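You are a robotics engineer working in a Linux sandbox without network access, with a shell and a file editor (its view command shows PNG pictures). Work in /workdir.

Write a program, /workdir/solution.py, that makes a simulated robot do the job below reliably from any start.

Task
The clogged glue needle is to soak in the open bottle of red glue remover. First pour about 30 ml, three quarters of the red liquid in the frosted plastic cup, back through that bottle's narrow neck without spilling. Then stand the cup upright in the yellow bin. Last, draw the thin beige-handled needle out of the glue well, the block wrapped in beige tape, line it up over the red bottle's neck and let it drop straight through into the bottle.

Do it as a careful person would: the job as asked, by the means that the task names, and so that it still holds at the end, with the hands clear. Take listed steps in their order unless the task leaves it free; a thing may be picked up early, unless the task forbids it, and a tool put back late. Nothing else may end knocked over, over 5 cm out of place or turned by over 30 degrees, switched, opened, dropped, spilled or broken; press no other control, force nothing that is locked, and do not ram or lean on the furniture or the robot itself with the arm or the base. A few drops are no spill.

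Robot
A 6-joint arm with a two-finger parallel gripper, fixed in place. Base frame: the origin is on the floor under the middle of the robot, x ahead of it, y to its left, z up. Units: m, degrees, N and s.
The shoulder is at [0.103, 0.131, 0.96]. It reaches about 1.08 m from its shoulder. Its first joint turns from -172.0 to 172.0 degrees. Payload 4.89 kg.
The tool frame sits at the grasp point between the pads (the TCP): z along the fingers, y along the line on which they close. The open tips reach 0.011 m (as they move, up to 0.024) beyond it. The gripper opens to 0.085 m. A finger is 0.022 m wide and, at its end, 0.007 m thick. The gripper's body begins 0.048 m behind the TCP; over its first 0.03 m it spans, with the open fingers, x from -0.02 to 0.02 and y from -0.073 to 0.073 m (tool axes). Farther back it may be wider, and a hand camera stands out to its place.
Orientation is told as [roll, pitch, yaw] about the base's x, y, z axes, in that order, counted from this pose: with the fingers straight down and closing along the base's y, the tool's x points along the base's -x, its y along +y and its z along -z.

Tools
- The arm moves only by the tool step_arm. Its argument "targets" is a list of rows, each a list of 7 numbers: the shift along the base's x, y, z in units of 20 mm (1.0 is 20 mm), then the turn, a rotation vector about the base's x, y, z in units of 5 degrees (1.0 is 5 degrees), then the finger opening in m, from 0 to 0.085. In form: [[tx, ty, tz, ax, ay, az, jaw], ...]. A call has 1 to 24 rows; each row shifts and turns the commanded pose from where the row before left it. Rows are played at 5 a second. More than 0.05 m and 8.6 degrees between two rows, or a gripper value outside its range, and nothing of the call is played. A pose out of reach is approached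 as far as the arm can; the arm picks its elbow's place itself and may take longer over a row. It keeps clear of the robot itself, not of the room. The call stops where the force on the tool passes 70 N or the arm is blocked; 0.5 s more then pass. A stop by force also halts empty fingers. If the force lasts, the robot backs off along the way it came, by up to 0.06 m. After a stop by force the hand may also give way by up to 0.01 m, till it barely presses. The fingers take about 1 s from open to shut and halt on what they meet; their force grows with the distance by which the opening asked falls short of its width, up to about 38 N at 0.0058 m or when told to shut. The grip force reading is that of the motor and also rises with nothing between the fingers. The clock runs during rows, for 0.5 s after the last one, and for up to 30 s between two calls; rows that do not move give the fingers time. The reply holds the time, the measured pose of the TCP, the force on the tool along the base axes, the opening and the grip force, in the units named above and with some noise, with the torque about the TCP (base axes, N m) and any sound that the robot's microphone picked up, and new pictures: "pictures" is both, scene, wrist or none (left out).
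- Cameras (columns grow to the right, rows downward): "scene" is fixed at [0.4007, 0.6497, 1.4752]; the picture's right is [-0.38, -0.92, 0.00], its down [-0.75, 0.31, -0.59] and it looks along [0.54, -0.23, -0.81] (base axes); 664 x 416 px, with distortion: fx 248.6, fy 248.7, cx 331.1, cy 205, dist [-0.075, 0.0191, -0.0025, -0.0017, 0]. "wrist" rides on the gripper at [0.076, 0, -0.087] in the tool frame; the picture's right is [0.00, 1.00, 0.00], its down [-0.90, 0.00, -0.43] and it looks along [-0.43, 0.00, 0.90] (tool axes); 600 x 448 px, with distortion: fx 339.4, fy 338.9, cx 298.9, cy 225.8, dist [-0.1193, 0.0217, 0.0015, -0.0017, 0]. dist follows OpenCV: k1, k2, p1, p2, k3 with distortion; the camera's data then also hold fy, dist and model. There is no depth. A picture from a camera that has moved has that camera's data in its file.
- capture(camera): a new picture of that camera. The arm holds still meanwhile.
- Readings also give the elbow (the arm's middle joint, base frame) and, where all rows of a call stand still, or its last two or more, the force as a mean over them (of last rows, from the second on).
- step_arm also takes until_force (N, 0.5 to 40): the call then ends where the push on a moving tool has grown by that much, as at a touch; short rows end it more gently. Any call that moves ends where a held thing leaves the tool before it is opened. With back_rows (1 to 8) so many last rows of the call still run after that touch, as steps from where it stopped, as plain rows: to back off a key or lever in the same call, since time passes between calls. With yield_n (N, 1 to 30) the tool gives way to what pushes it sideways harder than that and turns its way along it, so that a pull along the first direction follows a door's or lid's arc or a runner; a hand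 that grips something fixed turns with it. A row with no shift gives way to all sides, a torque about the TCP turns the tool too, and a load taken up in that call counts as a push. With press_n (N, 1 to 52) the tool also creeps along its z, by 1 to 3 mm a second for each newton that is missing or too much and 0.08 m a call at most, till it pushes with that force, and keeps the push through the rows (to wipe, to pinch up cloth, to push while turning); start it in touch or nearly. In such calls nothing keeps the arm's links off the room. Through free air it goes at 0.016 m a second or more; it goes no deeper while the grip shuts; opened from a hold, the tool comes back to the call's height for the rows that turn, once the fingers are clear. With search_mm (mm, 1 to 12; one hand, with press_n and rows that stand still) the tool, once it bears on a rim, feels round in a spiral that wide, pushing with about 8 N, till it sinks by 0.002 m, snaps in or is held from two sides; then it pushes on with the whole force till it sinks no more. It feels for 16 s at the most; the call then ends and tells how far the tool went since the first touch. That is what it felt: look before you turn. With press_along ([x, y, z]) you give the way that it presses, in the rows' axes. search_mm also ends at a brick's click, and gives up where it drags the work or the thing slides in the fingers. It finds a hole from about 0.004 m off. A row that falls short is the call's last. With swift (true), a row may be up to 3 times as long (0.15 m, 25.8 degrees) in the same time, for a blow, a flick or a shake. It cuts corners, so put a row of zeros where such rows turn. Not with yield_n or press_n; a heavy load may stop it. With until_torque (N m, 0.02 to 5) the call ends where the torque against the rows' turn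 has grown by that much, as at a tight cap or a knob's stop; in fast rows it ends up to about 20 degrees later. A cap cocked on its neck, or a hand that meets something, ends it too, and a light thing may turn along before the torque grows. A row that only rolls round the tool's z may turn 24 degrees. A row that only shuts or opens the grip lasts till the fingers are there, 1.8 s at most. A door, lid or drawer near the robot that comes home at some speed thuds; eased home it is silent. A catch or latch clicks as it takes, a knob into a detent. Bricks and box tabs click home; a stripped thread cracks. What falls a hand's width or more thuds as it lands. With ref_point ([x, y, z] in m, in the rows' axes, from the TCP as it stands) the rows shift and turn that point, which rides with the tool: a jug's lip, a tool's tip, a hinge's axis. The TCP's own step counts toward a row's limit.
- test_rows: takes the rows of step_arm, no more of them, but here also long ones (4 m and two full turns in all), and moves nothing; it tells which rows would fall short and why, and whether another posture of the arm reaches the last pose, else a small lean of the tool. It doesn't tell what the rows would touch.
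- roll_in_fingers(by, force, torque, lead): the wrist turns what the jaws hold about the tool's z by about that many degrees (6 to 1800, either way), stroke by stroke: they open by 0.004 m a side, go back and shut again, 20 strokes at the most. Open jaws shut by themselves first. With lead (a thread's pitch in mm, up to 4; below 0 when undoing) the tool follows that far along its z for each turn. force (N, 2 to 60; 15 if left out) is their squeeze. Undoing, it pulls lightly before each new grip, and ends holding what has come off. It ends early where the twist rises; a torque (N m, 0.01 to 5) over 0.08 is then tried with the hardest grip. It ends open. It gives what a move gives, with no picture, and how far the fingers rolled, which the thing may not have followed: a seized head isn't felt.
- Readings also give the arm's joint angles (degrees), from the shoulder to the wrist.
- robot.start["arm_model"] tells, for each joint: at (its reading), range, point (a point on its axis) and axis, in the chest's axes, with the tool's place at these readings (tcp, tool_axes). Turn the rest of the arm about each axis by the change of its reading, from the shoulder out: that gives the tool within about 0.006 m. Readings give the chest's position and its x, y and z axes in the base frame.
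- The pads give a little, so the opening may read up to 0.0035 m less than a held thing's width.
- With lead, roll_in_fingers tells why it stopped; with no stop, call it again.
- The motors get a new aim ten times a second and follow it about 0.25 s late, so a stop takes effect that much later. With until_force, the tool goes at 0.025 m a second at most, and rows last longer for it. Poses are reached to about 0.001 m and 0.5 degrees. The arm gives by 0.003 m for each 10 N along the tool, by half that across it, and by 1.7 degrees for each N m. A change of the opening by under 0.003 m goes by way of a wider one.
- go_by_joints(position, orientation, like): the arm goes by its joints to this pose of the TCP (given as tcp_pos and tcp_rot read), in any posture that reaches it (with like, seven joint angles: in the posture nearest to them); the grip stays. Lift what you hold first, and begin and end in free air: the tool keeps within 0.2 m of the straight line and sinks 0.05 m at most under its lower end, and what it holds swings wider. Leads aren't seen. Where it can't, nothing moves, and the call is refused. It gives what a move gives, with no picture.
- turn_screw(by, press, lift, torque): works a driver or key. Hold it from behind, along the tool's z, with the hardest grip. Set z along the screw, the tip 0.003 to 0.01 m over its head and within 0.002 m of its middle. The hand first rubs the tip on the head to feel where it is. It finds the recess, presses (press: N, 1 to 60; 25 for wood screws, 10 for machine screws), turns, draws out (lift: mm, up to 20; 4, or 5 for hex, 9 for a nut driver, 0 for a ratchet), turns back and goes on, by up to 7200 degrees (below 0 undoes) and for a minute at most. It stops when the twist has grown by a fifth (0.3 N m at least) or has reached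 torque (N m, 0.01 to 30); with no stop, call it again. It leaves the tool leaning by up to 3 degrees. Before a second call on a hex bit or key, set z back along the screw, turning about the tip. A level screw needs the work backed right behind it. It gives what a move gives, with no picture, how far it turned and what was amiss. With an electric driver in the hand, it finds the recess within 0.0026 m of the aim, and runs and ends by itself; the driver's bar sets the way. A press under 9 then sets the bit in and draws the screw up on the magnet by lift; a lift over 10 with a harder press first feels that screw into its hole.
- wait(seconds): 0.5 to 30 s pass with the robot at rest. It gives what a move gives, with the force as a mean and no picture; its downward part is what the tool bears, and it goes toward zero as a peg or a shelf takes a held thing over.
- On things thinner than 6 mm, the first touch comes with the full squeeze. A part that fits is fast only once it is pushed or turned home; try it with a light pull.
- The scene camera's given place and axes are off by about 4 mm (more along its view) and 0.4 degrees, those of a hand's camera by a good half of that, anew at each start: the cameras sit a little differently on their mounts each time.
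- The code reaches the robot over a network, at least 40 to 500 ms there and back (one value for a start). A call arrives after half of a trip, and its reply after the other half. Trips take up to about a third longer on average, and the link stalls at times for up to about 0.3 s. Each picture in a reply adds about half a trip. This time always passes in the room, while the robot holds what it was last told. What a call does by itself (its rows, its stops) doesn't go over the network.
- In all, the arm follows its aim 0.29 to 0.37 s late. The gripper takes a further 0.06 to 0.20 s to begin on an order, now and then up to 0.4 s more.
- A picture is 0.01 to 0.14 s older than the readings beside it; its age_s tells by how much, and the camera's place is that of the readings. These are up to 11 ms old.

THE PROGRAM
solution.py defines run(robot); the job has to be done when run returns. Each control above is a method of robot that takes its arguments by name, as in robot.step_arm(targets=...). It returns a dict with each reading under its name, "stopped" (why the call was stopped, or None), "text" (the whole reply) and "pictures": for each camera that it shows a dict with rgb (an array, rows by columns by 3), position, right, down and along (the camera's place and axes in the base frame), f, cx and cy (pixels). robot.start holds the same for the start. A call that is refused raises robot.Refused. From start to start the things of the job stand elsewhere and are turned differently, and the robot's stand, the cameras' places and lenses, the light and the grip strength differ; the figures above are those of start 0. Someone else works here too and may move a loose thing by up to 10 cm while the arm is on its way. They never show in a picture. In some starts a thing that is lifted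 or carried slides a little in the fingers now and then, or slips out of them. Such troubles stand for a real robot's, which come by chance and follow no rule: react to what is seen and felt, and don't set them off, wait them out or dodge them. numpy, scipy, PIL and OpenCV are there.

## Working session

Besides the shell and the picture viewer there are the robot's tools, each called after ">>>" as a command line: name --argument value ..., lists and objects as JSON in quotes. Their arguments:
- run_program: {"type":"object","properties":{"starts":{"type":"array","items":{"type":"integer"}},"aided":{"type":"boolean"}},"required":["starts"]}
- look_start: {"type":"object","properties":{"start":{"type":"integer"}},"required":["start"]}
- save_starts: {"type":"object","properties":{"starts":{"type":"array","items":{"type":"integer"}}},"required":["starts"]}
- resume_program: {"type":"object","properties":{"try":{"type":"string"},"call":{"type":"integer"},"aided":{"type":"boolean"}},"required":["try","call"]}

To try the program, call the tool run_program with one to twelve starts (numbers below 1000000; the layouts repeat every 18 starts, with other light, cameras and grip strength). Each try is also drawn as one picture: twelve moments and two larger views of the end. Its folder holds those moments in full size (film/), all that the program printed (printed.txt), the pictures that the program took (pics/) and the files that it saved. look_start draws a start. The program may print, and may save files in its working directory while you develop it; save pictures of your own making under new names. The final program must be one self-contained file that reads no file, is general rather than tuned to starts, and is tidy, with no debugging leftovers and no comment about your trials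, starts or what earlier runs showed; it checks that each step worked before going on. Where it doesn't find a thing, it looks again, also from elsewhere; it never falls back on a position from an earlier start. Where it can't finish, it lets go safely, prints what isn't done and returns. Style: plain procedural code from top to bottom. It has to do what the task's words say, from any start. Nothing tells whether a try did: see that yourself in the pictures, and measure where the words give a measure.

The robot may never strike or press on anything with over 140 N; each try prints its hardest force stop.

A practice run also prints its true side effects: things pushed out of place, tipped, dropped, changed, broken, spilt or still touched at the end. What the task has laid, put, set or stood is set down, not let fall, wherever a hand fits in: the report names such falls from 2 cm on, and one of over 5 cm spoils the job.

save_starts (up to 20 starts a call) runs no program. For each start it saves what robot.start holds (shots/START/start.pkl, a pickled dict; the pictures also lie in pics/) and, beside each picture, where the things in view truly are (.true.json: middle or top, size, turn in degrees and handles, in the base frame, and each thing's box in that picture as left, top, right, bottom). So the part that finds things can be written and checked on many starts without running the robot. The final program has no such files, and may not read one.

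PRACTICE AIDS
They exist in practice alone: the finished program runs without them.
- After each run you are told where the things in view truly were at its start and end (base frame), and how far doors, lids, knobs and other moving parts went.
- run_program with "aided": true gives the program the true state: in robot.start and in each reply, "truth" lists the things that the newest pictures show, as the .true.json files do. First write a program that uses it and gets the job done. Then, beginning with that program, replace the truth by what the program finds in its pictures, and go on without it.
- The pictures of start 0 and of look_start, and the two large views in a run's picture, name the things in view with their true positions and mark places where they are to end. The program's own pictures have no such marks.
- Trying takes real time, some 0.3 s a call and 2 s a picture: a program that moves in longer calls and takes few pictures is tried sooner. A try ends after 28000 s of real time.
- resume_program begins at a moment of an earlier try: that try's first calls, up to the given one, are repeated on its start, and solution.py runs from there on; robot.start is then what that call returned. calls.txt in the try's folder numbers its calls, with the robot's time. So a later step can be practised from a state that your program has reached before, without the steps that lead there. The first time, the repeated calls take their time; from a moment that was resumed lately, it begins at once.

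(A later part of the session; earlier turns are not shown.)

>>> run_program --starts '[0,1,2,3,4,5,20,7]'

```text
start 0: the program ran to its end; ended at 330 s after 112 calls; force stops 0; side effects: none; picture: runs/025_start0/film.png
truly, at the start (base frame, m): frosted plastic cup middle [0.497, 0.601, 0.793], turned -27.0 degrees; glue remover bottle middle [0.568, 0.781, 0.816], turned -6.0 degrees; reject bin top [0.83, 0.198, 0.754], turned -26.0 degrees
truly, at the end (base frame, m): frosted plastic cup middle [0.829, 0.198, 0.797], turned -106.0 degrees; glue remover bottle middle [0.568, 0.781, 0.816], turned -6.0 degrees; lid middle [0.689, 0.617, 0.868], turned 115.0 degrees; lid middle [0.636, 0.849, 0.758], turned -45.0 degrees; glue bottle middle [0.689, 0.617, 0.811], turned 115.0 degrees; tank hull middle [0.314, 0.734, 0.759], turned 35.0 degrees; spare wheel middle [0.658, 0.542, 0.751], turned -45.0 degrees; spare wheel middle [0.691, 0.543, 0.753], turned -45.0 degrees; hatch cover middle [0.675, 0.52, 0.752], turned -5.0 degrees; hatch cover middle [0.688, 0.52, 0.755], turned 25.0 degrees; domed cream lid middle [0.76, 0.561, 0.779], turned -45.0 degrees; spare wheel middle [0.689, 0.521, 0.753], turned -45.0 degrees; wheel dish middle [0.697, 0.515, 0.757], turned -45.0 degrees; armour plate middle [0.71, 0.526, 0.752], turned -5.0 degrees; hand cream pot middle [0.76, 0.561, 0.759], turned -45.0 degrees; hair tie middle [0.761, 0.558, 0.752]
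truly, parts that move: tweezer arm turns from 0 (shut) to 6 (open) degrees: -0 at the start, -0 to -0 on the way, -0 at the end
About 27 ml have gone into the bottle.
Trying again: the needle is not down in the bottle.
All steps were carried out.

start 1: the program ran to its end; ended at 276 s after 97 calls; force stops 0; side effects: none; picture: runs/025_start1/film.png
truly, at the start (base frame, m): frosted plastic cup middle [0.543, 0.652, 0.793], turned 138.0 degrees; glue remover bottle middle [0.742, 0.697, 0.816], turned -67.0 degrees; glue needle middle [0.583, 0.52, 0.788], turned -44.0 degrees
truly, at the end (base frame, m): frosted plastic cup middle [0.856, 0.178, 0.797], turned -6.0 degrees; glue remover bottle middle [0.742, 0.697, 0.816], turned -67.0 degrees; lid middle [0.69, 0.617, 0.868], turned 115.0 degrees; glue bottle middle [0.69, 0.617, 0.811], turned 115.0 degrees; domed cream lid middle [0.76, 0.56, 0.779], turned -45.0 degrees; hand cream pot middle [0.76, 0.56, 0.759], turned -45.0 degrees; bag of spare wheels middle [0.806, 0.619, 0.754]; spare wheel middle [0.692, 0.543, 0.753], turned -45.0 degrees; hair tie middle [0.761, 0.558, 0.752]; armour plate middle [0.711, 0.526, 0.752], turned -5.0 degrees; rolled tape stub middle [0.728, 0.523, 0.754], turned -42.0 degrees; spare wheel middle [0.689, 0.52, 0.753], turned -45.0 degrees; wheel dish middle [0.697, 0.515, 0.757], turned -45.0 degrees; hatch cover middle [0.716, 0.516, 0.752], turned -45.0 degrees; armour plate middle [0.724, 0.515, 0.752], turned -25.0 degrees; hatch cover middle [0.699, 0.511, 0.752], turned 45.0 degrees
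truly, parts that move: tweezer arm turns from 0 (shut) to 6 (open) degrees: -0 at the start, -0 to -0 on the way, -0 at the end
About 27 ml have gone into the bottle.
All steps were carried out.

start 2: the program ran to its end; ended at 274 s after 85 calls; force stops 0; side effects: rinse cup broken; picture: runs/025_start2/film.png
truly, at the start (base frame, m): frosted plastic cup middle [0.42, 0.758, 0.793], turned -1.0 degrees; glue remover bottle middle [0.327, 0.582, 0.816], turned -80.0 degrees; reject bin top [0.775, 0.16, 0.754], turned -68.0 degrees; glue needle middle [0.512, 0.52, 0.788], turned -44.0 degrees
truly, at the end (base frame, m): frosted plastic cup middle [0.776, 0.161, 0.797], turned -69.0 degrees; glue remover bottle middle [0.327, 0.582, 0.816], turned -80.0 degrees; tank hull middle [0.366, 0.462, 0.762], turned -58.0 degrees; armour plate middle [0.394, 0.547, 0.751], turned 5.0 degrees; black dipping cap middle [0.46, 0.493, 0.754], turned -45.0 degrees; taped glue well middle [0.514, 0.514, 0.769], turned -45.0 degrees; tank hull middle [0.244, 0.734, 0.759], turned 35.0 degrees; tweezer arm middle [0.446, 0.364, 0.757], turned to -0.0 degrees (shut 0.0, open 6.0); hook dish middle [0.512, 0.424, 0.757], turned -45.0 degrees; steel tweezers middle [0.453, 0.367, 0.757], turned 123.0 degrees; lid middle [0.619, 0.617, 0.868], turned 115.0 degrees; spare wheel middle [0.587, 0.542, 0.751], turned -45.0 degrees; glue bottle middle [0.619, 0.617, 0.811], turned 115.0 degrees; hatch cover middle [0.588, 0.486, 0.751], turned 15.0 degrees; hatch cover middle [0.6, 0.507, 0.752], turned -45.0 degrees; hatch cover middle [0.605, 0.52, 0.752], turned -5.0 degrees
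truly, parts that move: tweezer arm turns from 0 (shut) to 6 (open) degrees: -0 at the start, -0 to -0 on the way, -0 at the end; counting scale tare button slides from 0 (shut) to 2 (open) mm: -0 at the start, -0 to -0 on the way, -0 at the end
About 28 ml have gone into the bottle.
All steps were carried out.

start 3: the program ran to its end; ended at 350 s after 125 calls; force stops 0; side effects: none; picture: runs/025_start3/film.png
truly, at the start (base frame, m): frosted plastic cup middle [0.366, 0.604, 0.793], turned 112.0 degrees; glue remover bottle middle [0.344, 0.834, 0.816], turned -163.0 degrees; reject bin top [0.907, 0.219, 0.754], turned -37.0 degrees; glue needle middle [0.512, 0.52, 0.788], turned -44.0 degrees; tweezer arm middle [0.446, 0.364, 0.757], turned to -0.0 degrees (shut 0.0, open 6.0); steel tweezers middle [0.453, 0.367, 0.757], turned 123.0 degrees; tank hull middle [0.366, 0.462, 0.762], turned -58.0 degrees
truly, at the end (base frame, m): frosted plastic cup middle [0.908, 0.219, 0.797], turned -169.0 degrees; glue remover bottle middle [0.344, 0.834, 0.816], turned -163.0 degrees; reject bin top [0.907, 0.219, 0.754], turned -37.0 degrees; tank hull middle [0.244, 0.734, 0.759], turned 35.0 degrees; lid middle [0.566, 0.849, 0.758], turned -45.0 degrees; lid middle [0.619, 0.617, 0.868], turned 115.0 degrees; glue bottle middle [0.619, 0.617, 0.811], turned 115.0 degrees; taped glue well middle [0.515, 0.514, 0.769], turned -44.0 degrees; tank hull middle [0.366, 0.462, 0.762], turned -58.0 degrees; black dipping cap middle [0.46, 0.493, 0.754], turned -45.0 degrees
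truly, parts that move: tweezer arm turns from 0 (shut) to 6 (open) degrees: -0 at the start, -0 to -0 on the way, -0 at the end; dial turns from 0 (shut) to 355 (open) degrees: 0 at the start, 0 to 0 on the way, 0 at the end; counting scale tare button slides from 0 (shut) to 2 (open) mm: -0 at the start, -0 to -0 on the way, -0 at the end
About 27 ml have gone into the bottle.
Trying again: the needle is not down in the bottle.
All steps were carried out.

start 4: the program ran to its end; ended at 306 s after 110 calls; force stops 0; side effects: none; picture: runs/025_start4/film.png
truly, at the start (base frame, m): frosted plastic cup middle [0.394, 0.763, 0.793], turned 0.0 degrees; glue remover bottle middle [0.57, 0.74, 0.816], turned -131.0 degrees; reject bin top [0.843, 0.258, 0.754], turned -23.0 degrees; glue needle middle [0.512, 0.52, 0.788], turned -44.0 degrees
truly, at the end (base frame, m): frosted plastic cup middle [0.842, 0.258, 0.797], turned 37.0 degrees; glue remover bottle middle [0.57, 0.74, 0.816], turned -131.0 degrees; lid middle [0.619, 0.617, 0.868], turned 115.0 degrees; glue bottle middle [0.619, 0.617, 0.811], turned 115.0 degrees; lid middle [0.565, 0.849, 0.758], turned -45.0 degrees; spare wheel middle [0.587, 0.542, 0.751], turned -45.0 degrees; taped glue well middle [0.515, 0.513, 0.769], turned -46.0 degrees; domed cream lid middle [0.689, 0.561, 0.779], turned -45.0 degrees; spare wheel middle [0.621, 0.543, 0.753], turned -45.0 degrees; hatch cover middle [0.604, 0.52, 0.752], turned -5.0 degrees; hand cream pot middle [0.689, 0.561, 0.759], turned -45.0 degrees; hatch cover middle [0.617, 0.52, 0.755], turned 25.0 degrees; spare wheel middle [0.618, 0.521, 0.753], turned -45.0 degrees; armour plate middle [0.64, 0.526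, 0.752], turned -5.0 degrees; wheel dish middle [0.627, 0.515, 0.757], turned -45.0 degrees; hair tie middle [0.69, 0.558, 0.752]
truly, parts that move: tweezer arm turns from 0 (shut) to 6 (open) degrees: -0 at the start, -0 to -0 on the way, -0 at the end; counting scale tare button slides from 0 (shut) to 2 (open) mm: -0 at the start, -0 to -0 on the way, -0 at the end
About 29 ml have gone into the bottle.
Trying again: the needle is not down in the bottle.
All steps were carried out.

start 5: the program ran to its end; ended at 333 s after 115 calls; force stops 0; side effects: none; picture: runs/025_start5/film.png
truly, at the start (base frame, m): frosted plastic cup middle [0.293, 0.813, 0.793], turned 26.0 degrees; glue remover bottle middle [0.25, 0.602, 0.816], turned 139.0 degrees; glue needle middle [0.441, 0.52, 0.788], turned -44.0 degrees
truly, at the end (base frame, m): frosted plastic cup middle [0.717, 0.225, 0.797], turned -154.0 degrees; glue remover bottle middle [0.25, 0.602, 0.816], turned 139.0 degrees; tank hull middle [0.296, 0.462, 0.762], turned -58.0 degrees; armour plate middle [0.324, 0.547, 0.751], turned 5.0 degrees; black dipping cap middle [0.389, 0.493, 0.754], turned -45.0 degrees; tank hull middle [0.173, 0.734, 0.759], turned 35.0 degrees; taped glue well middle [0.443, 0.513, 0.769], turned -46.0 degrees; tweezer arm middle [0.375, 0.364, 0.757], turned to -0.0 degrees (shut 0.0, open 6.0); lid middle [0.548, 0.617, 0.868], turned 115.0 degrees; hook dish middle [0.441, 0.424, 0.757], turned -45.0 degrees; steel tweezers middle [0.382, 0.367, 0.757], turned 123.0 degrees; tow hook middle [0.447, 0.41, 0.754], turned 101.0 degrees; tow hook middle [0.437, 0.399, 0.752], turned -48.0 degrees; spare wheel middle [0.517, 0.542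, 0.751], turned -45.0 degrees; glue bottle middle [0.548, 0.617, 0.811], turned 115.0 degrees; hatch cover middle [0.517, 0.486, 0.751], turned 15.0 degrees
truly, parts that move: dial turns from 0 (shut) to 355 (open) degrees: 0 at the start, 0 to 0 on the way, 0 at the end; tweezer arm turns from 0 (shut) to 6 (open) degrees: -0 at the start, -0 to -0 on the way, -0 at the end
About 28 ml have gone into the bottle.
Trying again: the needle is not in the fingers.
All steps were carried out.

start 20: the program ran to its end; ended at 355 s after 113 calls; force stops 0; side effects: none; picture: runs/025_start20/film.png
truly, at the start (base frame, m): frosted plastic cup middle [0.42, 0.758, 0.793], turned -1.0 degrees; glue remover bottle middle [0.327, 0.582, 0.816], turned -80.0 degrees; glue needle middle [0.512, 0.52, 0.788], turned -44.0 degrees
truly, at the end (base frame, m): frosted plastic cup middle [0.774, 0.161, 0.797], turned 164.0 degrees; glue remover bottle middle [0.328, 0.582, 0.816], turned -81.0 degrees; tank hull middle [0.366, 0.463, 0.762], turned -58.0 degrees; armour plate middle [0.394, 0.547, 0.751], turned 5.0 degrees; black dipping cap middle [0.46, 0.493, 0.754], turned -45.0 degrees; taped glue well middle [0.514, 0.514, 0.769], turned -45.0 degrees; tank hull middle [0.244, 0.734, 0.759], turned 35.0 degrees; tweezer arm middle [0.446, 0.364, 0.757], turned to -0.0 degrees (shut 0.0, open 6.0); steel tweezers middle [0.452, 0.368, 0.757], turned 123.0 degrees; hook dish middle [0.512, 0.424, 0.757], turned -45.0 degrees; lid middle [0.619, 0.617, 0.868], turned 115.0 degrees; spare wheel middle [0.587, 0.542, 0.751], turned -45.0 degrees; glue bottle middle [0.619, 0.617, 0.811], turned 115.0 degrees; hatch cover middle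 [0.588, 0.487, 0.751], turned 15.0 degrees; hatch cover middle [0.6, 0.507, 0.752], turned -45.0 degrees; hatch cover middle [0.604, 0.52, 0.752], turned -5.0 degrees
truly, parts that move: tweezer arm turns from 0 (shut) to 6 (open) degrees: -0 at the start, -0 to -0 on the way, -0 at the end
About 30 ml have gone into the bottle.
Trying again: the needle is not down in the bottle.
All steps were carried out.

start 7: the program ran to its end; ended at 382 s after 136 calls; force stops 0; side effects: none; picture: runs/025_start7/film.png
truly, at the start (base frame, m): frosted plastic cup middle [0.387, 0.627, 0.793], turned 104.0 degrees; glue remover bottle middle [0.538, 0.86, 0.816], turned 27.0 degrees
truly, at the end (base frame, m): frosted plastic cup middle [0.832, 0.223, 0.797], turned 95.0 degrees; glue remover bottle middle [0.539, 0.86, 0.816], turned 27.0 degrees; lid middle [0.636, 0.849, 0.758], turned -45.0 degrees; lid middle [0.689, 0.617, 0.868], turned 115.0 degrees; tank hull middle [0.314, 0.734, 0.759], turned 35.0 degrees; glue bottle middle [0.689, 0.617, 0.811], turned 115.0 degrees; taped glue well middle [0.584, 0.514, 0.769], turned -45.0 degrees; black dipping cap middle [0.531, 0.493, 0.754], turned -45.0 degrees; domed cream lid middle [0.76, 0.561, 0.779], turned -45.0 degrees; tank hull middle [0.437, 0.463, 0.762], turned -58.0 degrees; hand cream pot middle [0.76, 0.561, 0.759], turned -45.0 degrees; wheel dish middle [0.697, 0.515, 0.757], turned -45.0 degrees; bag of spare wheels middle [0.805, 0.62, 0.754]
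truly, parts that move: tweezer arm turns from 0 (shut) to 6 (open) degrees: -0 at the start, -0 to -0 on the way, -0 at the end; dial turns from 0 (shut) to 355 (open) degrees: 0 at the start, 0 to 0 on the way, 0 at the end; counting scale tare button slides from 0 (shut) to 2 (open) mm: -0 at the start, -0 to -0 on the way, -0 at the end
About 30 ml have gone into the bottle.
Trying again: the needle is not down in the bottle.
All steps were carried out.
```

```bash
cd /workdir && ls runs | tail -12 && wc -l src/*.py && cat runs/025_start2/printed.txt && cat runs/025_start2/calls.txt | head -120
```

```text
024_start3
024_start5
024_start7
024_start9
025_start0
025_start1
025_start2
025_start20
025_start3
025_start4
025_start5
025_start7
   64 src/10_head.py
   61 src/15_geo.py
  163 src/20_arm.py
  154 src/30_cam.py
  145 src/40_find.py
   55 src/42_needle.py
   68 src/45_held.py
  481 src/50_job.py
 1191 total
About 28 ml have gone into the bottle.
All steps were carried out.
1 4.6 s step_arm
2 9.7 s step_arm
3 14.1 s step_arm
4 18.7 s step_arm
5 22.7 s step_arm
6 24.4 s step_arm
7 26.5 s step_arm
8 32.2 s step_arm
9 33.4 s step_arm
10 35.9 s step_arm
11 39.2 s step_arm
12 44.9 s step_arm
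13 46.0 s step_arm
14 48.5 s step_arm
15 51.6 s step_arm
16 54.2 s step_arm
17 56.5 s step_arm
18 60.2 s step_arm
19 65.7 s step_arm
20 68.4 s step_arm
21 71.7 s step_arm
22 73.7 s step_arm
23 75.8 s step_arm
24 80.0 s step_arm
25 83.7 s step_arm
26 87.3 s step_arm
27 90.8 s step_arm
28 94.2 s step_arm
29 97.6 s step_arm
30 100.9 s step_arm
31 104.1 s step_arm
32 107.2 s step_arm
33 111.0 s step_arm
34 113.9 s step_arm
35 117.1 s step_arm
36 119.2 s step_arm
37 122.6 s step_arm
38 125.5 s step_arm
39 127.5 s step_arm
40 129.2 s step_arm
41 131.3 s step_arm
42 135.4 s step_arm
43 141.6 s step_arm
44 146.5 s step_arm
45 148.9 s step_arm
46 156.1 s step_arm
47 158.7 s step_arm
48 160.4 s step_arm
49 162.8 s step_arm
50 165.1 s step_arm
51 169.1 s step_arm
52 170.2 s step_arm
53 172.5 s step_arm
54 178.2 s step_arm
55 179.9 s step_arm
56 184.7 s step_arm
57 186.6 s step_arm
58 188.7 s step_arm
59 194.4 s step_arm
60 196.9 s step_arm
61 198.8 s step_arm
62 200.9 s step_arm
63 205.0 s step_arm
64 206.9 s step_arm
65 211.5 s step_arm
66 213.6 s step_arm
67 216.3 s step_arm
68 220.6 s step_arm
69 223.1 s step_arm
70 227.4 s step_arm
71 230.3 s step_arm
72 234.4 s step_arm
73 236.6 s step_arm
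74 238.7 s step_arm
75 240.6 s step_arm
76 244.9 s step_arm
77 247.8 s step_arm
78 250.1 s step_arm
79 252.4 s step_arm
80 254.3 s step_arm
81 257.4 s step_arm
82 261.6 s step_arm
83 267.4 s step_arm
84 269.1 s step_arm
85 273.2 s step_arm
```

```bash
cd /workdir && cat src/10_head.py src/15_geo.py src/20_arm.py src/30_cam.py
```

```text
"""Pour three quarters of the cup into the remover bottle, bin the cup, drop the needle in the bottle.

Lengths are in metres, angles in degrees, volumes in millilitres. The hand's attitude is a heading and
a pitch: the fingers point along the heading, that far below level, with the camera on the upper side.
"""
import cv2
import numpy as np
from scipy.ndimage import gaussian_filter1d
from scipy.optimize import brentq, least_squares, minimize
from scipy.spatial.transform import Rotation

UP = np.array([0.0, 0.0, 1.0])
ORIGIN = np.zeros(3)

# The robot.
SHOULDER = np.array([0.06, 0.0, 0.96])
UPPER_ARM, FOREARM = 0.425, 0.392
WRIST_BACK, WRIST_LINK, WRIST_SIDE = 0.242, 0.1, 0.134
STRETCH = UPPER_ARM + FOREARM - 0.006
OPEN = 0.085
LENS = np.array([0.0757, 0.0, -0.087])
LENS_AXES = np.array([[0.0, 1.0, 0.0], [-0.9027, 0.0, -0.4303], [-0.4303, 0.0, 0.9027]])
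GAZE = np.array([-0.23, 0.0, 0.973])
HEADINGS = np.arange(0, 500, 5.0)
FINGER_EDGES = np.array([
    [[-10.7, 42.5, 3.5], [-10.7, 42.5, -22.5]], [[7.3, 41.4, 7.5], [-6.7, 41.6, 7.5]],
    [[11.3, 43, 8], [11.3, 47.5, 8]], [[11.3, 48.6, 5.5], [11.3, 48.6, 1.5]]]) / 1000
EDGE_CONTRAST = {"grey": 0.03, "pale": 0.03, "red": 0.015, "yellow": 0.04}
HAND_BALLS = np.array([
    [0, 0.02, -0.068, 0.025], [0, -0.02, -0.068, 0.025], [0, 0.025, -0.1, 0.033], [0, -0.025, -0.1, 0.033],
    [0, 0, -0.125, 0.04], [0, 0, -0.17, 0.045], [0, 0, -WRIST_BACK, 0.065],
    [0.085, 0, -0.105, 0.035], [0.05, 0, -0.125, 0.03], [-0.052, 0, -0.125, 0.03]])

# The bench, and the sizes of the things on it.
BENCH = 0.75
CARRY = BENCH + 0.24
RIM_HEIGHT, RIM_RADIUS, RIM_THICKNESS = 0.085, 0.0364, 0.002
CUP_DEPTH, CUP_MOUTH, CUP_FLOOR, FOOT_RADIUS = 0.083, 0.0356, 0.0292, 0.028
BOTTLE_RADIUS, NECK_RADIUS, NECK_TOP = 0.0235, 0.011, BENCH + 0.133
POOL_RADIUS, BOTTLE_ML_PER_METRE = 0.0221, 1630
COLLAR_RADIUS, COLLAR_DROP, COLLAR_THICKNESS = 0.0135, 0.0157, 0.0022
GLUE_RADIUS, GLUE_TOP = 0.028, BENCH + 0.126
BIN_WIDTH, BIN_LENGTH, BIN_HEIGHT, BIN_FLOOR = 0.148, 0.232, 0.125, BENCH + 0.004
WELL_MOUTH = BENCH + 0.039
NEEDLE_LENGTH, HANDLE_LENGTH = 0.068, 0.025
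NEEDLE_MARKS = np.array([-0.0013, 0.0437, 0.0668])

# The work.
CUP_GRIP, CUP_JAW = 0.019, 0.06
LIP = np.array([RIM_RADIUS, 0.0, 0.0])
LIP_AHEAD, LIP_GAP, LIP_HEAD = 0.0015, 0.002, 0.0013
DRY_TILT, POUR_RATE = 58, 0.6
TO_POUR, CUP_FILL = 30, 30 / 0.75
NEEDLE_JAW, NARROW_JAW, NEEDLE_DIP, STEEPEST_DROP = 0.02, 0.011, 0.008, 168

state = {}


class Setback(Exception):
    """Something went wrong that another attempt may put right."""


class Unfinished(Exception):
    """A step can't be completed."""


# Geometry

def unit(v):
    return v / np.linalg.norm(v, axis=-1, keepdims=True)


def level(heading):
    return np.array([np.cos(np.radians(heading)), np.sin(np.radians(heading)), 0.0])


def at_height(place, z):
    return np.array([place[0], place[1], z])


def heading_of(way):
    return np.degrees(np.arctan2(way[1], way[0]))


def facing(place):
    """The heading from a place to the robot: the middle of the wrist's range there."""
    return heading_of(place - SHOULDER) + 180


def apart(a, b):
    return np.hypot(a[0] - b[0], a[1] - b[1])


def tool_axes(heading, pitch):
    cos, sin = level(pitch)[:2]
    x, z = level(heading) * sin + UP * cos, level(heading) * cos - UP * sin
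    return np.column_stack([x, np.cross(z, x), z])


def arc(start, end, count):
    """Level unit vectors from one heading to another."""
    angles = np.radians(np.linspace(start, end, count))
    return np.column_stack([np.cos(angles), np.sin(angles), np.zeros(count)])


def spokes(count):
    return arc(0, 360 - 360 / count, count)


def cup_radius(depth):
    return CUP_MOUTH + (CUP_FLOOR - CUP_MOUTH) * depth / CUP_DEPTH


def cup_volume(tilt, head):
    """What the round cup holds at this tilt with the surface that far above its lip."""
    cos, sin = level(tilt)[:2]
    depths = (np.arange(60) + 0.5) / 60 * CUP_DEPTH
    radii = cup_radius(depths)
    chords = np.clip((CUP_MOUTH - (depths * cos + head) / sin) / radii, -1, 1)
    return 1e6 * CUP_DEPTH * np.mean(radii ** 2 * (np.arccos(chords) - chords * np.sqrt(1 - chords ** 2)))


def in_bin(pose, offsets):
    """Points given along and across a bin whose pose is (x, y, heading of its low front)."""
    return at_height(pose, BENCH) + offsets @ np.array([level(pose[2]), level(pose[2] + 90), UP])


# The arm

def posture(tcp, axes):
    """The first joint's angle in this pose, where the forearm ends, and how far the arm is stretched."""
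    wrist = tcp - WRIST_BACK * axes[:, 2] - SHOULDER
    swing = heading_of(wrist) - np.degrees(np.arcsin(min(WRIST_SIDE / np.hypot(*wrist[:2]), 1)))
    joint = wrist + WRIST_LINK * unit(np.cross(level(swing + 90), axes[:, 2])) - WRIST_SIDE * level(swing + 90)
    return swing, SHOULDER + joint, np.linalg.norm(joint)


def reachable(tcp, heading, pitch):
    """The arm is neither folded nor stretched, the wrist is well over the bench, its joints are off their ends."""
    axes = tool_axes(heading, pitch)
    swing, joint, stretch = posture(tcp, axes)
    x, y, z = level(swing + 90) @ axes
    roll = max(abs(heading - swing - 180), abs(heading_of([y, x])))
    return 0.3 < stretch < STRETCH - 0.004 and joint[2] > BENCH + 0.11 and roll < 150 and abs(z) < 0.8


def within_reach(tcp, axes):
    for _ in range(4):
        tcp = tcp + level(facing(tcp)) * max(posture(tcp, axes)[2] - STRETCH, 0)
    return tcp


def note_pose(reply):
    axes = Rotation.from_euler("xyz", reply["tcp_rot"], degrees=True).as_matrix() @ np.diag([-1, 1, -1])
    swing = reply["joint angles"][0]
    heading = swing + (heading_of(axes[:, 1]) + 90 - swing) % 360
    pitch = 90 - np.degrees(np.arctan2(axes[:, 2] @ level(heading), -axes[2, 2]))
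    state.update(tcp=np.array(reply["tcp_pos"]), axes=axes, heading=heading, pitch=pitch)


def row_to(tcp, axes):
    """The row that takes the commanded pose on to this one."""
    shift = np.round(tcp - state["tcp"], 4)
    turn = np.round(Rotation.from_matrix(axes @ state["axes"].T).as_rotvec(degrees=True), 2)
    state["tcp"] = state["tcp"] + shift
    state["axes"] = Rotation.from_rotvec(turn, degrees=True).as_matrix() @ state["axes"]
    return np.r_[shift / 0.02, turn / 5, state["jaw"]].tolist()


def play(poses, rest=1, picture=False, touch=None):
    """Play (tcp, axes) poses and some still rows. Only a touch that was asked for may stop them."""
    poses = poses + [None] * rest
    for first in range(0, len(poses), 24):
        rows = [row_to(*pose) if pose else [0.0] * 6 + [state["jaw"]] for pose in poses[first:first + 24]]
        options = {"until_force": touch} if touch else {}
        if picture and first + 24 >= len(poses):
            options["pictures"] = "wrist"
        reply = state["robot"].step_arm(targets=rows, **options)
        if reply["stopped"]:
            note_pose(reply)
            break
        if "out of reach" in reply["text"] or np.linalg.norm(reply["tcp_pos"] - state["tcp"]) > 0.015:
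            note_pose(reply)
            raise Setback("the arm fell short of its pose")
    held = state["held"]
    if held and reply["gripper_width"] < state["jaw"] + 0.002:
        state["held"] = None
        raise Setback(f"the {held} is not in the fingers")
    if reply["stopped"] and not (touch and "force" in reply["stopped"]):
        raise Setback(reply["stopped"])
    return reply


def move(place, heading=None, pitch=None, point=ORIGIN, speed=0.15, spin=30, steady=False, **options):
    """Take a point of the tool straight to a place; speed and spin are the most in a second.

    The move eases in and out. A steady one gets the point there first and turns at an even rate.
    """
    start = np.r_[state["tcp"] + state["axes"] @ point, state["heading"], state["pitch"]]
    end = np.r_[place, start[3] if heading is None else heading, start[4] if pitch is None else pitch]
    shifting, turning = np.linalg.norm((end - start)[:3]) / speed, np.linalg.norm((end - start)[3:]) / spin
    count = int(max(shifting, turning) * (5 if steady else 8)) + 1
    poses = []
    for row in range(1, count + 1):
        share = (1 - np.cos(np.pi * row / count)) / 2
        if steady:
            share = np.repeat([min(row / (int(shifting * 5) + 1), 1), row / count], [3, 2])
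        now = start + (end - start) * share
        axes = tool_axes(*now[3:])
        poses.append((within_reach(now[:3] - axes @ point, axes), axes))
    state["heading"], state["pitch"] = end[3:]
    return play(poses, **options)


def rise():
    if state["tcp"][2] < CARRY - 0.005:
        move(at_height(state["tcp"], CARRY), speed=0.1, rest=0)


def travel(place, heading, pitch, point=ORIGIN, **options):
    """Move to a pose by way of the height where the hand clears everything on the bench."""
    tcp = place - tool_axes(heading, pitch) @ point
    pace = {"speed": 0.12, "spin": 25} if state["held"] else {"speed": 0.18, "spin": 38}
    if apart(tcp, state["tcp"]) > 0.02 or np.hypot(heading - state["heading"], pitch - state["pitch"]) > 12:
        rise()
        if tcp[2] < CARRY - 0.005:
            move(at_height(tcp, CARRY), heading, pitch, rest=0, **pace)
    return move(place, heading, pitch, point, **pace, **options)


def set_jaw(opening, **options):
    state["jaw"] = opening
    return play([], rest=5, **options)


def look_at(place, heading, pitch, distance):
    """Take a picture with the place in its upper half, where the fingers don't hide it."""
    point = LENS + distance * GAZE
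    steepest = state["seat"][3] + DRY_TILT - 10 if state["held"] == "cup" else 130
    while pitch < steepest:
        axes = tool_axes(heading, pitch)
        if posture(place - axes @ point, axes)[2] < STRETCH - 0.004:
            break
        pitch += 3
    return travel(place, heading, pitch, point, picture=True, rest=2)


def obstacles(skip):
    """The things on the bench as upright posts: x, y, radius, top."""
    shapes = [("cup", RIM_RADIUS, BENCH + RIM_HEIGHT), ("well", 0.018, BENCH + NEEDLE_LENGTH),
              ("bottle", BOTTLE_RADIUS, NECK_TOP - 0.025), ("bottle", COLLAR_RADIUS, NECK_TOP),
              ("glue bottle", GLUE_RADIUS, GLUE_TOP - 0.02), ("glue bottle", 0.016, GLUE_TOP)]
    places = state["places"]
    posts = [[*places[name][:2], radius, top] for name, radius, top in shapes if name in places and name not in skip]
    if "bin" in places:
        walls = spokes(72) / np.abs(spokes(72)).max(1, keepdims=True) * [BIN_LENGTH / 2, BIN_WIDTH / 2, 0]
        posts += [[x, y, 0.005, BENCH + BIN_HEIGHT] for x, y, _ in in_bin(places["bin"], walls)]
    return np.array(posts).reshape(-1, 4)


def clearance(tcp, axes, opening, posts):
    """The least gap between the posts and the hand and wrist, which are taken as balls."""
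    finger = np.array([[0, opening / 2, 0, 0.012], [0, opening / 2 + 0.008, -0.025, 0.016],
                       [0, 0.0435 + opening / 10, -0.06, 0.023]])
    balls = np.vstack([HAND_BALLS, finger, finger * [1, -1, 1, 1]])
    balls[:, :3] = tcp + balls[:, :3] @ axes.T
    swing, joint, _ = posture(tcp, axes)
    balls = np.vstack([balls, [*joint, 0.055], [*joint + WRIST_SIDE * level(swing + 90), 0.055]])
    beside = np.linalg.norm(balls[:, None, :2] - posts[:, :2], axis=-1) - posts[:, 2]
    above = balls[:, 2:3] - posts[:, 3]
    return np.min(np.hypot(np.maximum(beside, 0), np.maximum(above, 0)) - balls[:, 3:], initial=1.0)


def choose(options, opening, skip, least_gap=0):
    """Of options (cost, [(tcp, heading, pitch), ...]) in reach and clear of things, the best one's first pose."""
    posts = obstacles(skip)
    rated = []
    for cost, poses in options:
        if all(reachable(*pose) for pose in poses):
            gap = min(clearance(tcp, tool_axes(heading, pitch), opening, posts) for tcp, heading, pitch in poses)
            if gap > least_gap:
                rated.append((min(gap, 0.03) - cost, poses[0]))
    return best_of(rated)[1]


def pose_with(point, place, heading, pitch):
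    """The pose that has this point of the tool at this place."""
    return place - tool_axes(heading, pitch) @ point, heading, pitch


# Pictures

def project(view, points):
    x, y, z = np.moveaxis((points - view["place"]) @ view["axes"].T, -1, 0)
    z = np.maximum(z, 0.3 * np.hypot(x, y) + 1e-6)
    x, y = x / z, y / z
    k1, k2, p1, p2, k3 = view["dist"]
    q = x * x + y * y
    gain = 1 + q * (k1 + q * (k2 + q * k3))
    return np.stack([view["cx"] + view["f"] * (x * gain + 2 * p1 * x * y + p2 * (q + 2 * x * x)),
                     view["cy"] + view["fy"] * (y * gain + p1 * (q + 2 * y * y) + 2 * p2 * x * y)], -1)


def rays(view, pixels):
    lens = np.array([[view["f"], 0, view["cx"]], [0, view["fy"], view["cy"]], [0, 0, 1]])
    flat = cv2.undistortPointsIter(np.asarray(pixels, float).reshape(-1, 1, 2), lens, view["dist"],
                                   None, None, (cv2.TERM_CRITERIA_COUNT, 20, 0))[:, 0]
    return unit(np.column_stack([flat, np.ones(len(flat))]) @ view["axes"])


def on_plane(view, pixels, z):
    ways = rays(view, pixels)
    return view["place"] + ways * (z - view["place"][2]) / np.minimum(ways[:, 2:], -0.01)


def sample(image, pixels):
    grid = np.asarray(pixels, np.float32).reshape(-1, 2)
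    padded = np.resize(grid, (len(grid) // 1000 + 1, 1000, 2))
    values = cv2.remap(image, padded, None, cv2.INTER_LINEAR, borderMode=cv2.BORDER_REPLICATE)
    return values.ravel()[:len(grid)].reshape(np.shape(pixels)[:-1])


def probe(view, layer, places, offsets):
    """A layer's values at these offsets round each of the places."""
    return sample(view[layer], project(view, places[:, None] + offsets))


def outline(view, points):
    return cv2.convexHull(np.clip(project(view, points), -3000, 3000).round().astype(np.int32))


def read_picture(reply):
    """The wrist picture as grey, red and yellow layers, with the part that the hand leaves free."""
    shot = reply["pictures"]["wrist"]
    axes = np.array([shot["right"], shot["down"], shot["along"]], float)
    tool = axes.T @ LENS_AXES
    view = {"axes": axes, "place": np.array(shot["position"]) + tool @ state["mount"], "tool": tool,
            "tcp": np.array(shot["position"]) - tool @ LENS, "width": reply["gripper_width"],
            "f": shot["f"], "fy": shot.get("fy", shot["f"]), "cx": shot["cx"], "cy": shot["cy"],
            "dist": np.array(shot.get("dist", np.zeros(5)), float)}
    image = shot["rgb"] / state["white"]
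    image = (image / max(np.percentile(image[::4, ::4].min(-1), 85), 0.5)).astype(np.float32)
    r, g, b = cv2.split(image)
    view["grey"] = (r + g + b) / 3
    view["pale"] = (g + b) / 2
    view["yellow"] = (g - b) / (g + b + 0.05)
    view["red"] = (r - g) / (r + g + 0.05) - 0.7 * np.maximum(view["yellow"], 0)
    view["frame"] = np.zeros_like(r)
    view["frame"][3:-25, 3:-3] = 1
    view["free"] = view["frame"].copy()
    half, tip = view["width"] / 2, finger_tip(view["width"]) + 0.002
    finger = np.array([[0.012, half, tip], [-0.012, half - 0.001, tip], [0.012, half + 0.01, tip],
                       [0.018, half + 0.03, -0.022], [0.02, 0.075, -0.045], [0.02, 0.07, -0.07],
                       [-0.02, half / 2, -0.07], [-0.012, half - 0.001, tip - 0.04]])
    parts = [finger, finger * [1, -1, 1]]
    if state["held"] == "cup":
        parts.append(seat_point(state["seat"], np.vstack([0.04 * spokes(16), 0.033 * spokes(16) - UP * CUP_DEPTH])))
    for part in parts:
        cv2.fillConvexPoly(view["free"], outline(view, view["tcp"] + part @ tool.T), 0)
    return view


def finger_tip(width):
    """How far the tips reach beyond the TCP at this opening."""
    return np.interp(width, [0, 0.03, 0.06, OPEN], [0.021, 0.0205, 0.016, 0.008])


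def edge_pixels(view, edges):
    return project(view, np.vstack([edge[0] for edge in edges]))


def edge_evidence(view, edges, usable, steps):
    """Normals of the edges in the picture, and how much like that edge the picture looks along each."""
    normals, evidence = [], []
    for points, layer, sign, inside in edges:
        pixels = project(view, points)
        across = unit(np.gradient(pixels, axis=0)[:, ::-1] * [-1, 1] + 1e-9)
        across *= np.sign(np.sum(across * (pixels - project(view, inside))))
        profiles = sample(view[layer], pixels[:, None] + steps[:, None] * across[:, None])
        rise = gaussian_filter1d(profiles, 3.5, axis=1, order=1) * 4 / EDGE_CONTRAST[layer]
        rise = np.maximum(sign * rise, 0) if sign else np.abs(rise)
        normals.append(across)
        evidence.append(rise / (1 + rise))
    seen = sample(usable, edge_pixels(view, edges)) > 0.5
    return np.vstack(normals)[seen], np.vstack(evidence)[seen], seen


def fit_edges(view, model, guess, spread, usable=None):
    """Fit a model to the picture; gives its parameters and each edge's score, from 0 to 1.

    model(parameters) lists edges as (points, layer, sign, inside). The sign tells whether the layer
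    rises (1), falls (-1) or does either (0) across the edge, going away from the point inside.
    """
    usable = view["free"] if usable is None else usable
    guess, spread = np.array(guess, float), np.array(spread, float)
    random = np.random.default_rng(0)
    steps = np.arange(-40, 40.1, 0.25)
    best = np.zeros(len(guess))
    for scatter, blurs in ((1.0, (3, 3, 2, 2, 1.5, 1, 1)), (0.2, (1.5, 1, 1, 0.6, 0.3, 0.1)), (0.04, (0.1,) * 6)):
        edges = model(guess + best * spread)
        normals, evidence, seen = edge_evidence(view, edges, usable, steps)
        if seen.mean() < 0.3:
            return guess, np.zeros(len(edges))
        pixels = edge_pixels(view, edges)
        slopes = [np.sum((edge_pixels(view, model(guess + (best + nudge) * spread)) - pixels)[seen] * normals, 1)
                  for nudge in 0.02 * np.eye(len(guess))]
        shifts = scatter * random.normal(size=(1500, len(guess)))
        for blur in blurs:
            index = np.clip((shifts @ slopes / 0.02 - steps[0]) * 4 + 0.5, 0, len(steps) - 1).astype(int)
            match = gaussian_filter1d(evidence, 4 * blur, axis=1)[np.arange(len(evidence)), index]
            order = np.argsort(0.1 * np.sum((best + shifts) ** 2, 1) - match.sum(1))
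            elite = shifts[order[:40]]
            shifts = np.vstack([elite, np.tile(elite, (15, 1))
                                + random.normal(size=(600, 40)) @ (elite - elite.mean(0)) / 9])
        best = best + elite[0]
    owners = np.repeat(np.arange(len(edges)), [len(edge[0]) for edge in edges])[seen]
    counts = np.maximum(np.bincount(owners, minlength=len(edges)), [len(edge[0]) / 2 for edge in edges])
    return guess + best * spread, np.bincount(owners, match[order[0]], len(edges)) / counts


def band_edges(view, points, thickness, inside):
    """Both outlines of a round wire that runs along the points."""
    aside = unit(np.cross(np.gradient(points, axis=0), points - view["place"])) * thickness / 2
    return [(points + aside, "pale", 0, inside), (points - aside, "pale", 0, inside)]


def calibrate(replies):
    """Find the camera's colour cast from the white bench, and its seat on the mount from the open fingers."""
    colours = np.vstack([reply["pictures"]["wrist"]["rgb"][::4, ::4].reshape(-1, 3) for reply in replies])
    colours = colours[colours.max(1) < 250]
    state["white"] = np.median(colours[colours.min(1) >= np.percentile(colours.min(1), 65)], 0)
    views = [read_picture(reply) for reply in replies]
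    brightest = np.minimum(np.max([view["grey"] for view in views], 0), 0.8)
    view = dict(views[0], place=LENS, axes=LENS_AXES, grey=brightest / 4)

    def fingers(mount):
        return [(np.linspace(a, b, 10) * [1, side, 1] - mount, "grey", 1, np.array([0.003, side * 0.045, -0.003]) - mount)
                for a, b in FINGER_EDGES for side in (-1, 1)]

    mount, scores = fit_edges(view, fingers, ORIGIN, [0.002, 0.002, 0.004], np.ones_like(brightest))
    if scores.mean() > 0.3:
        state["mount"] = mount
```

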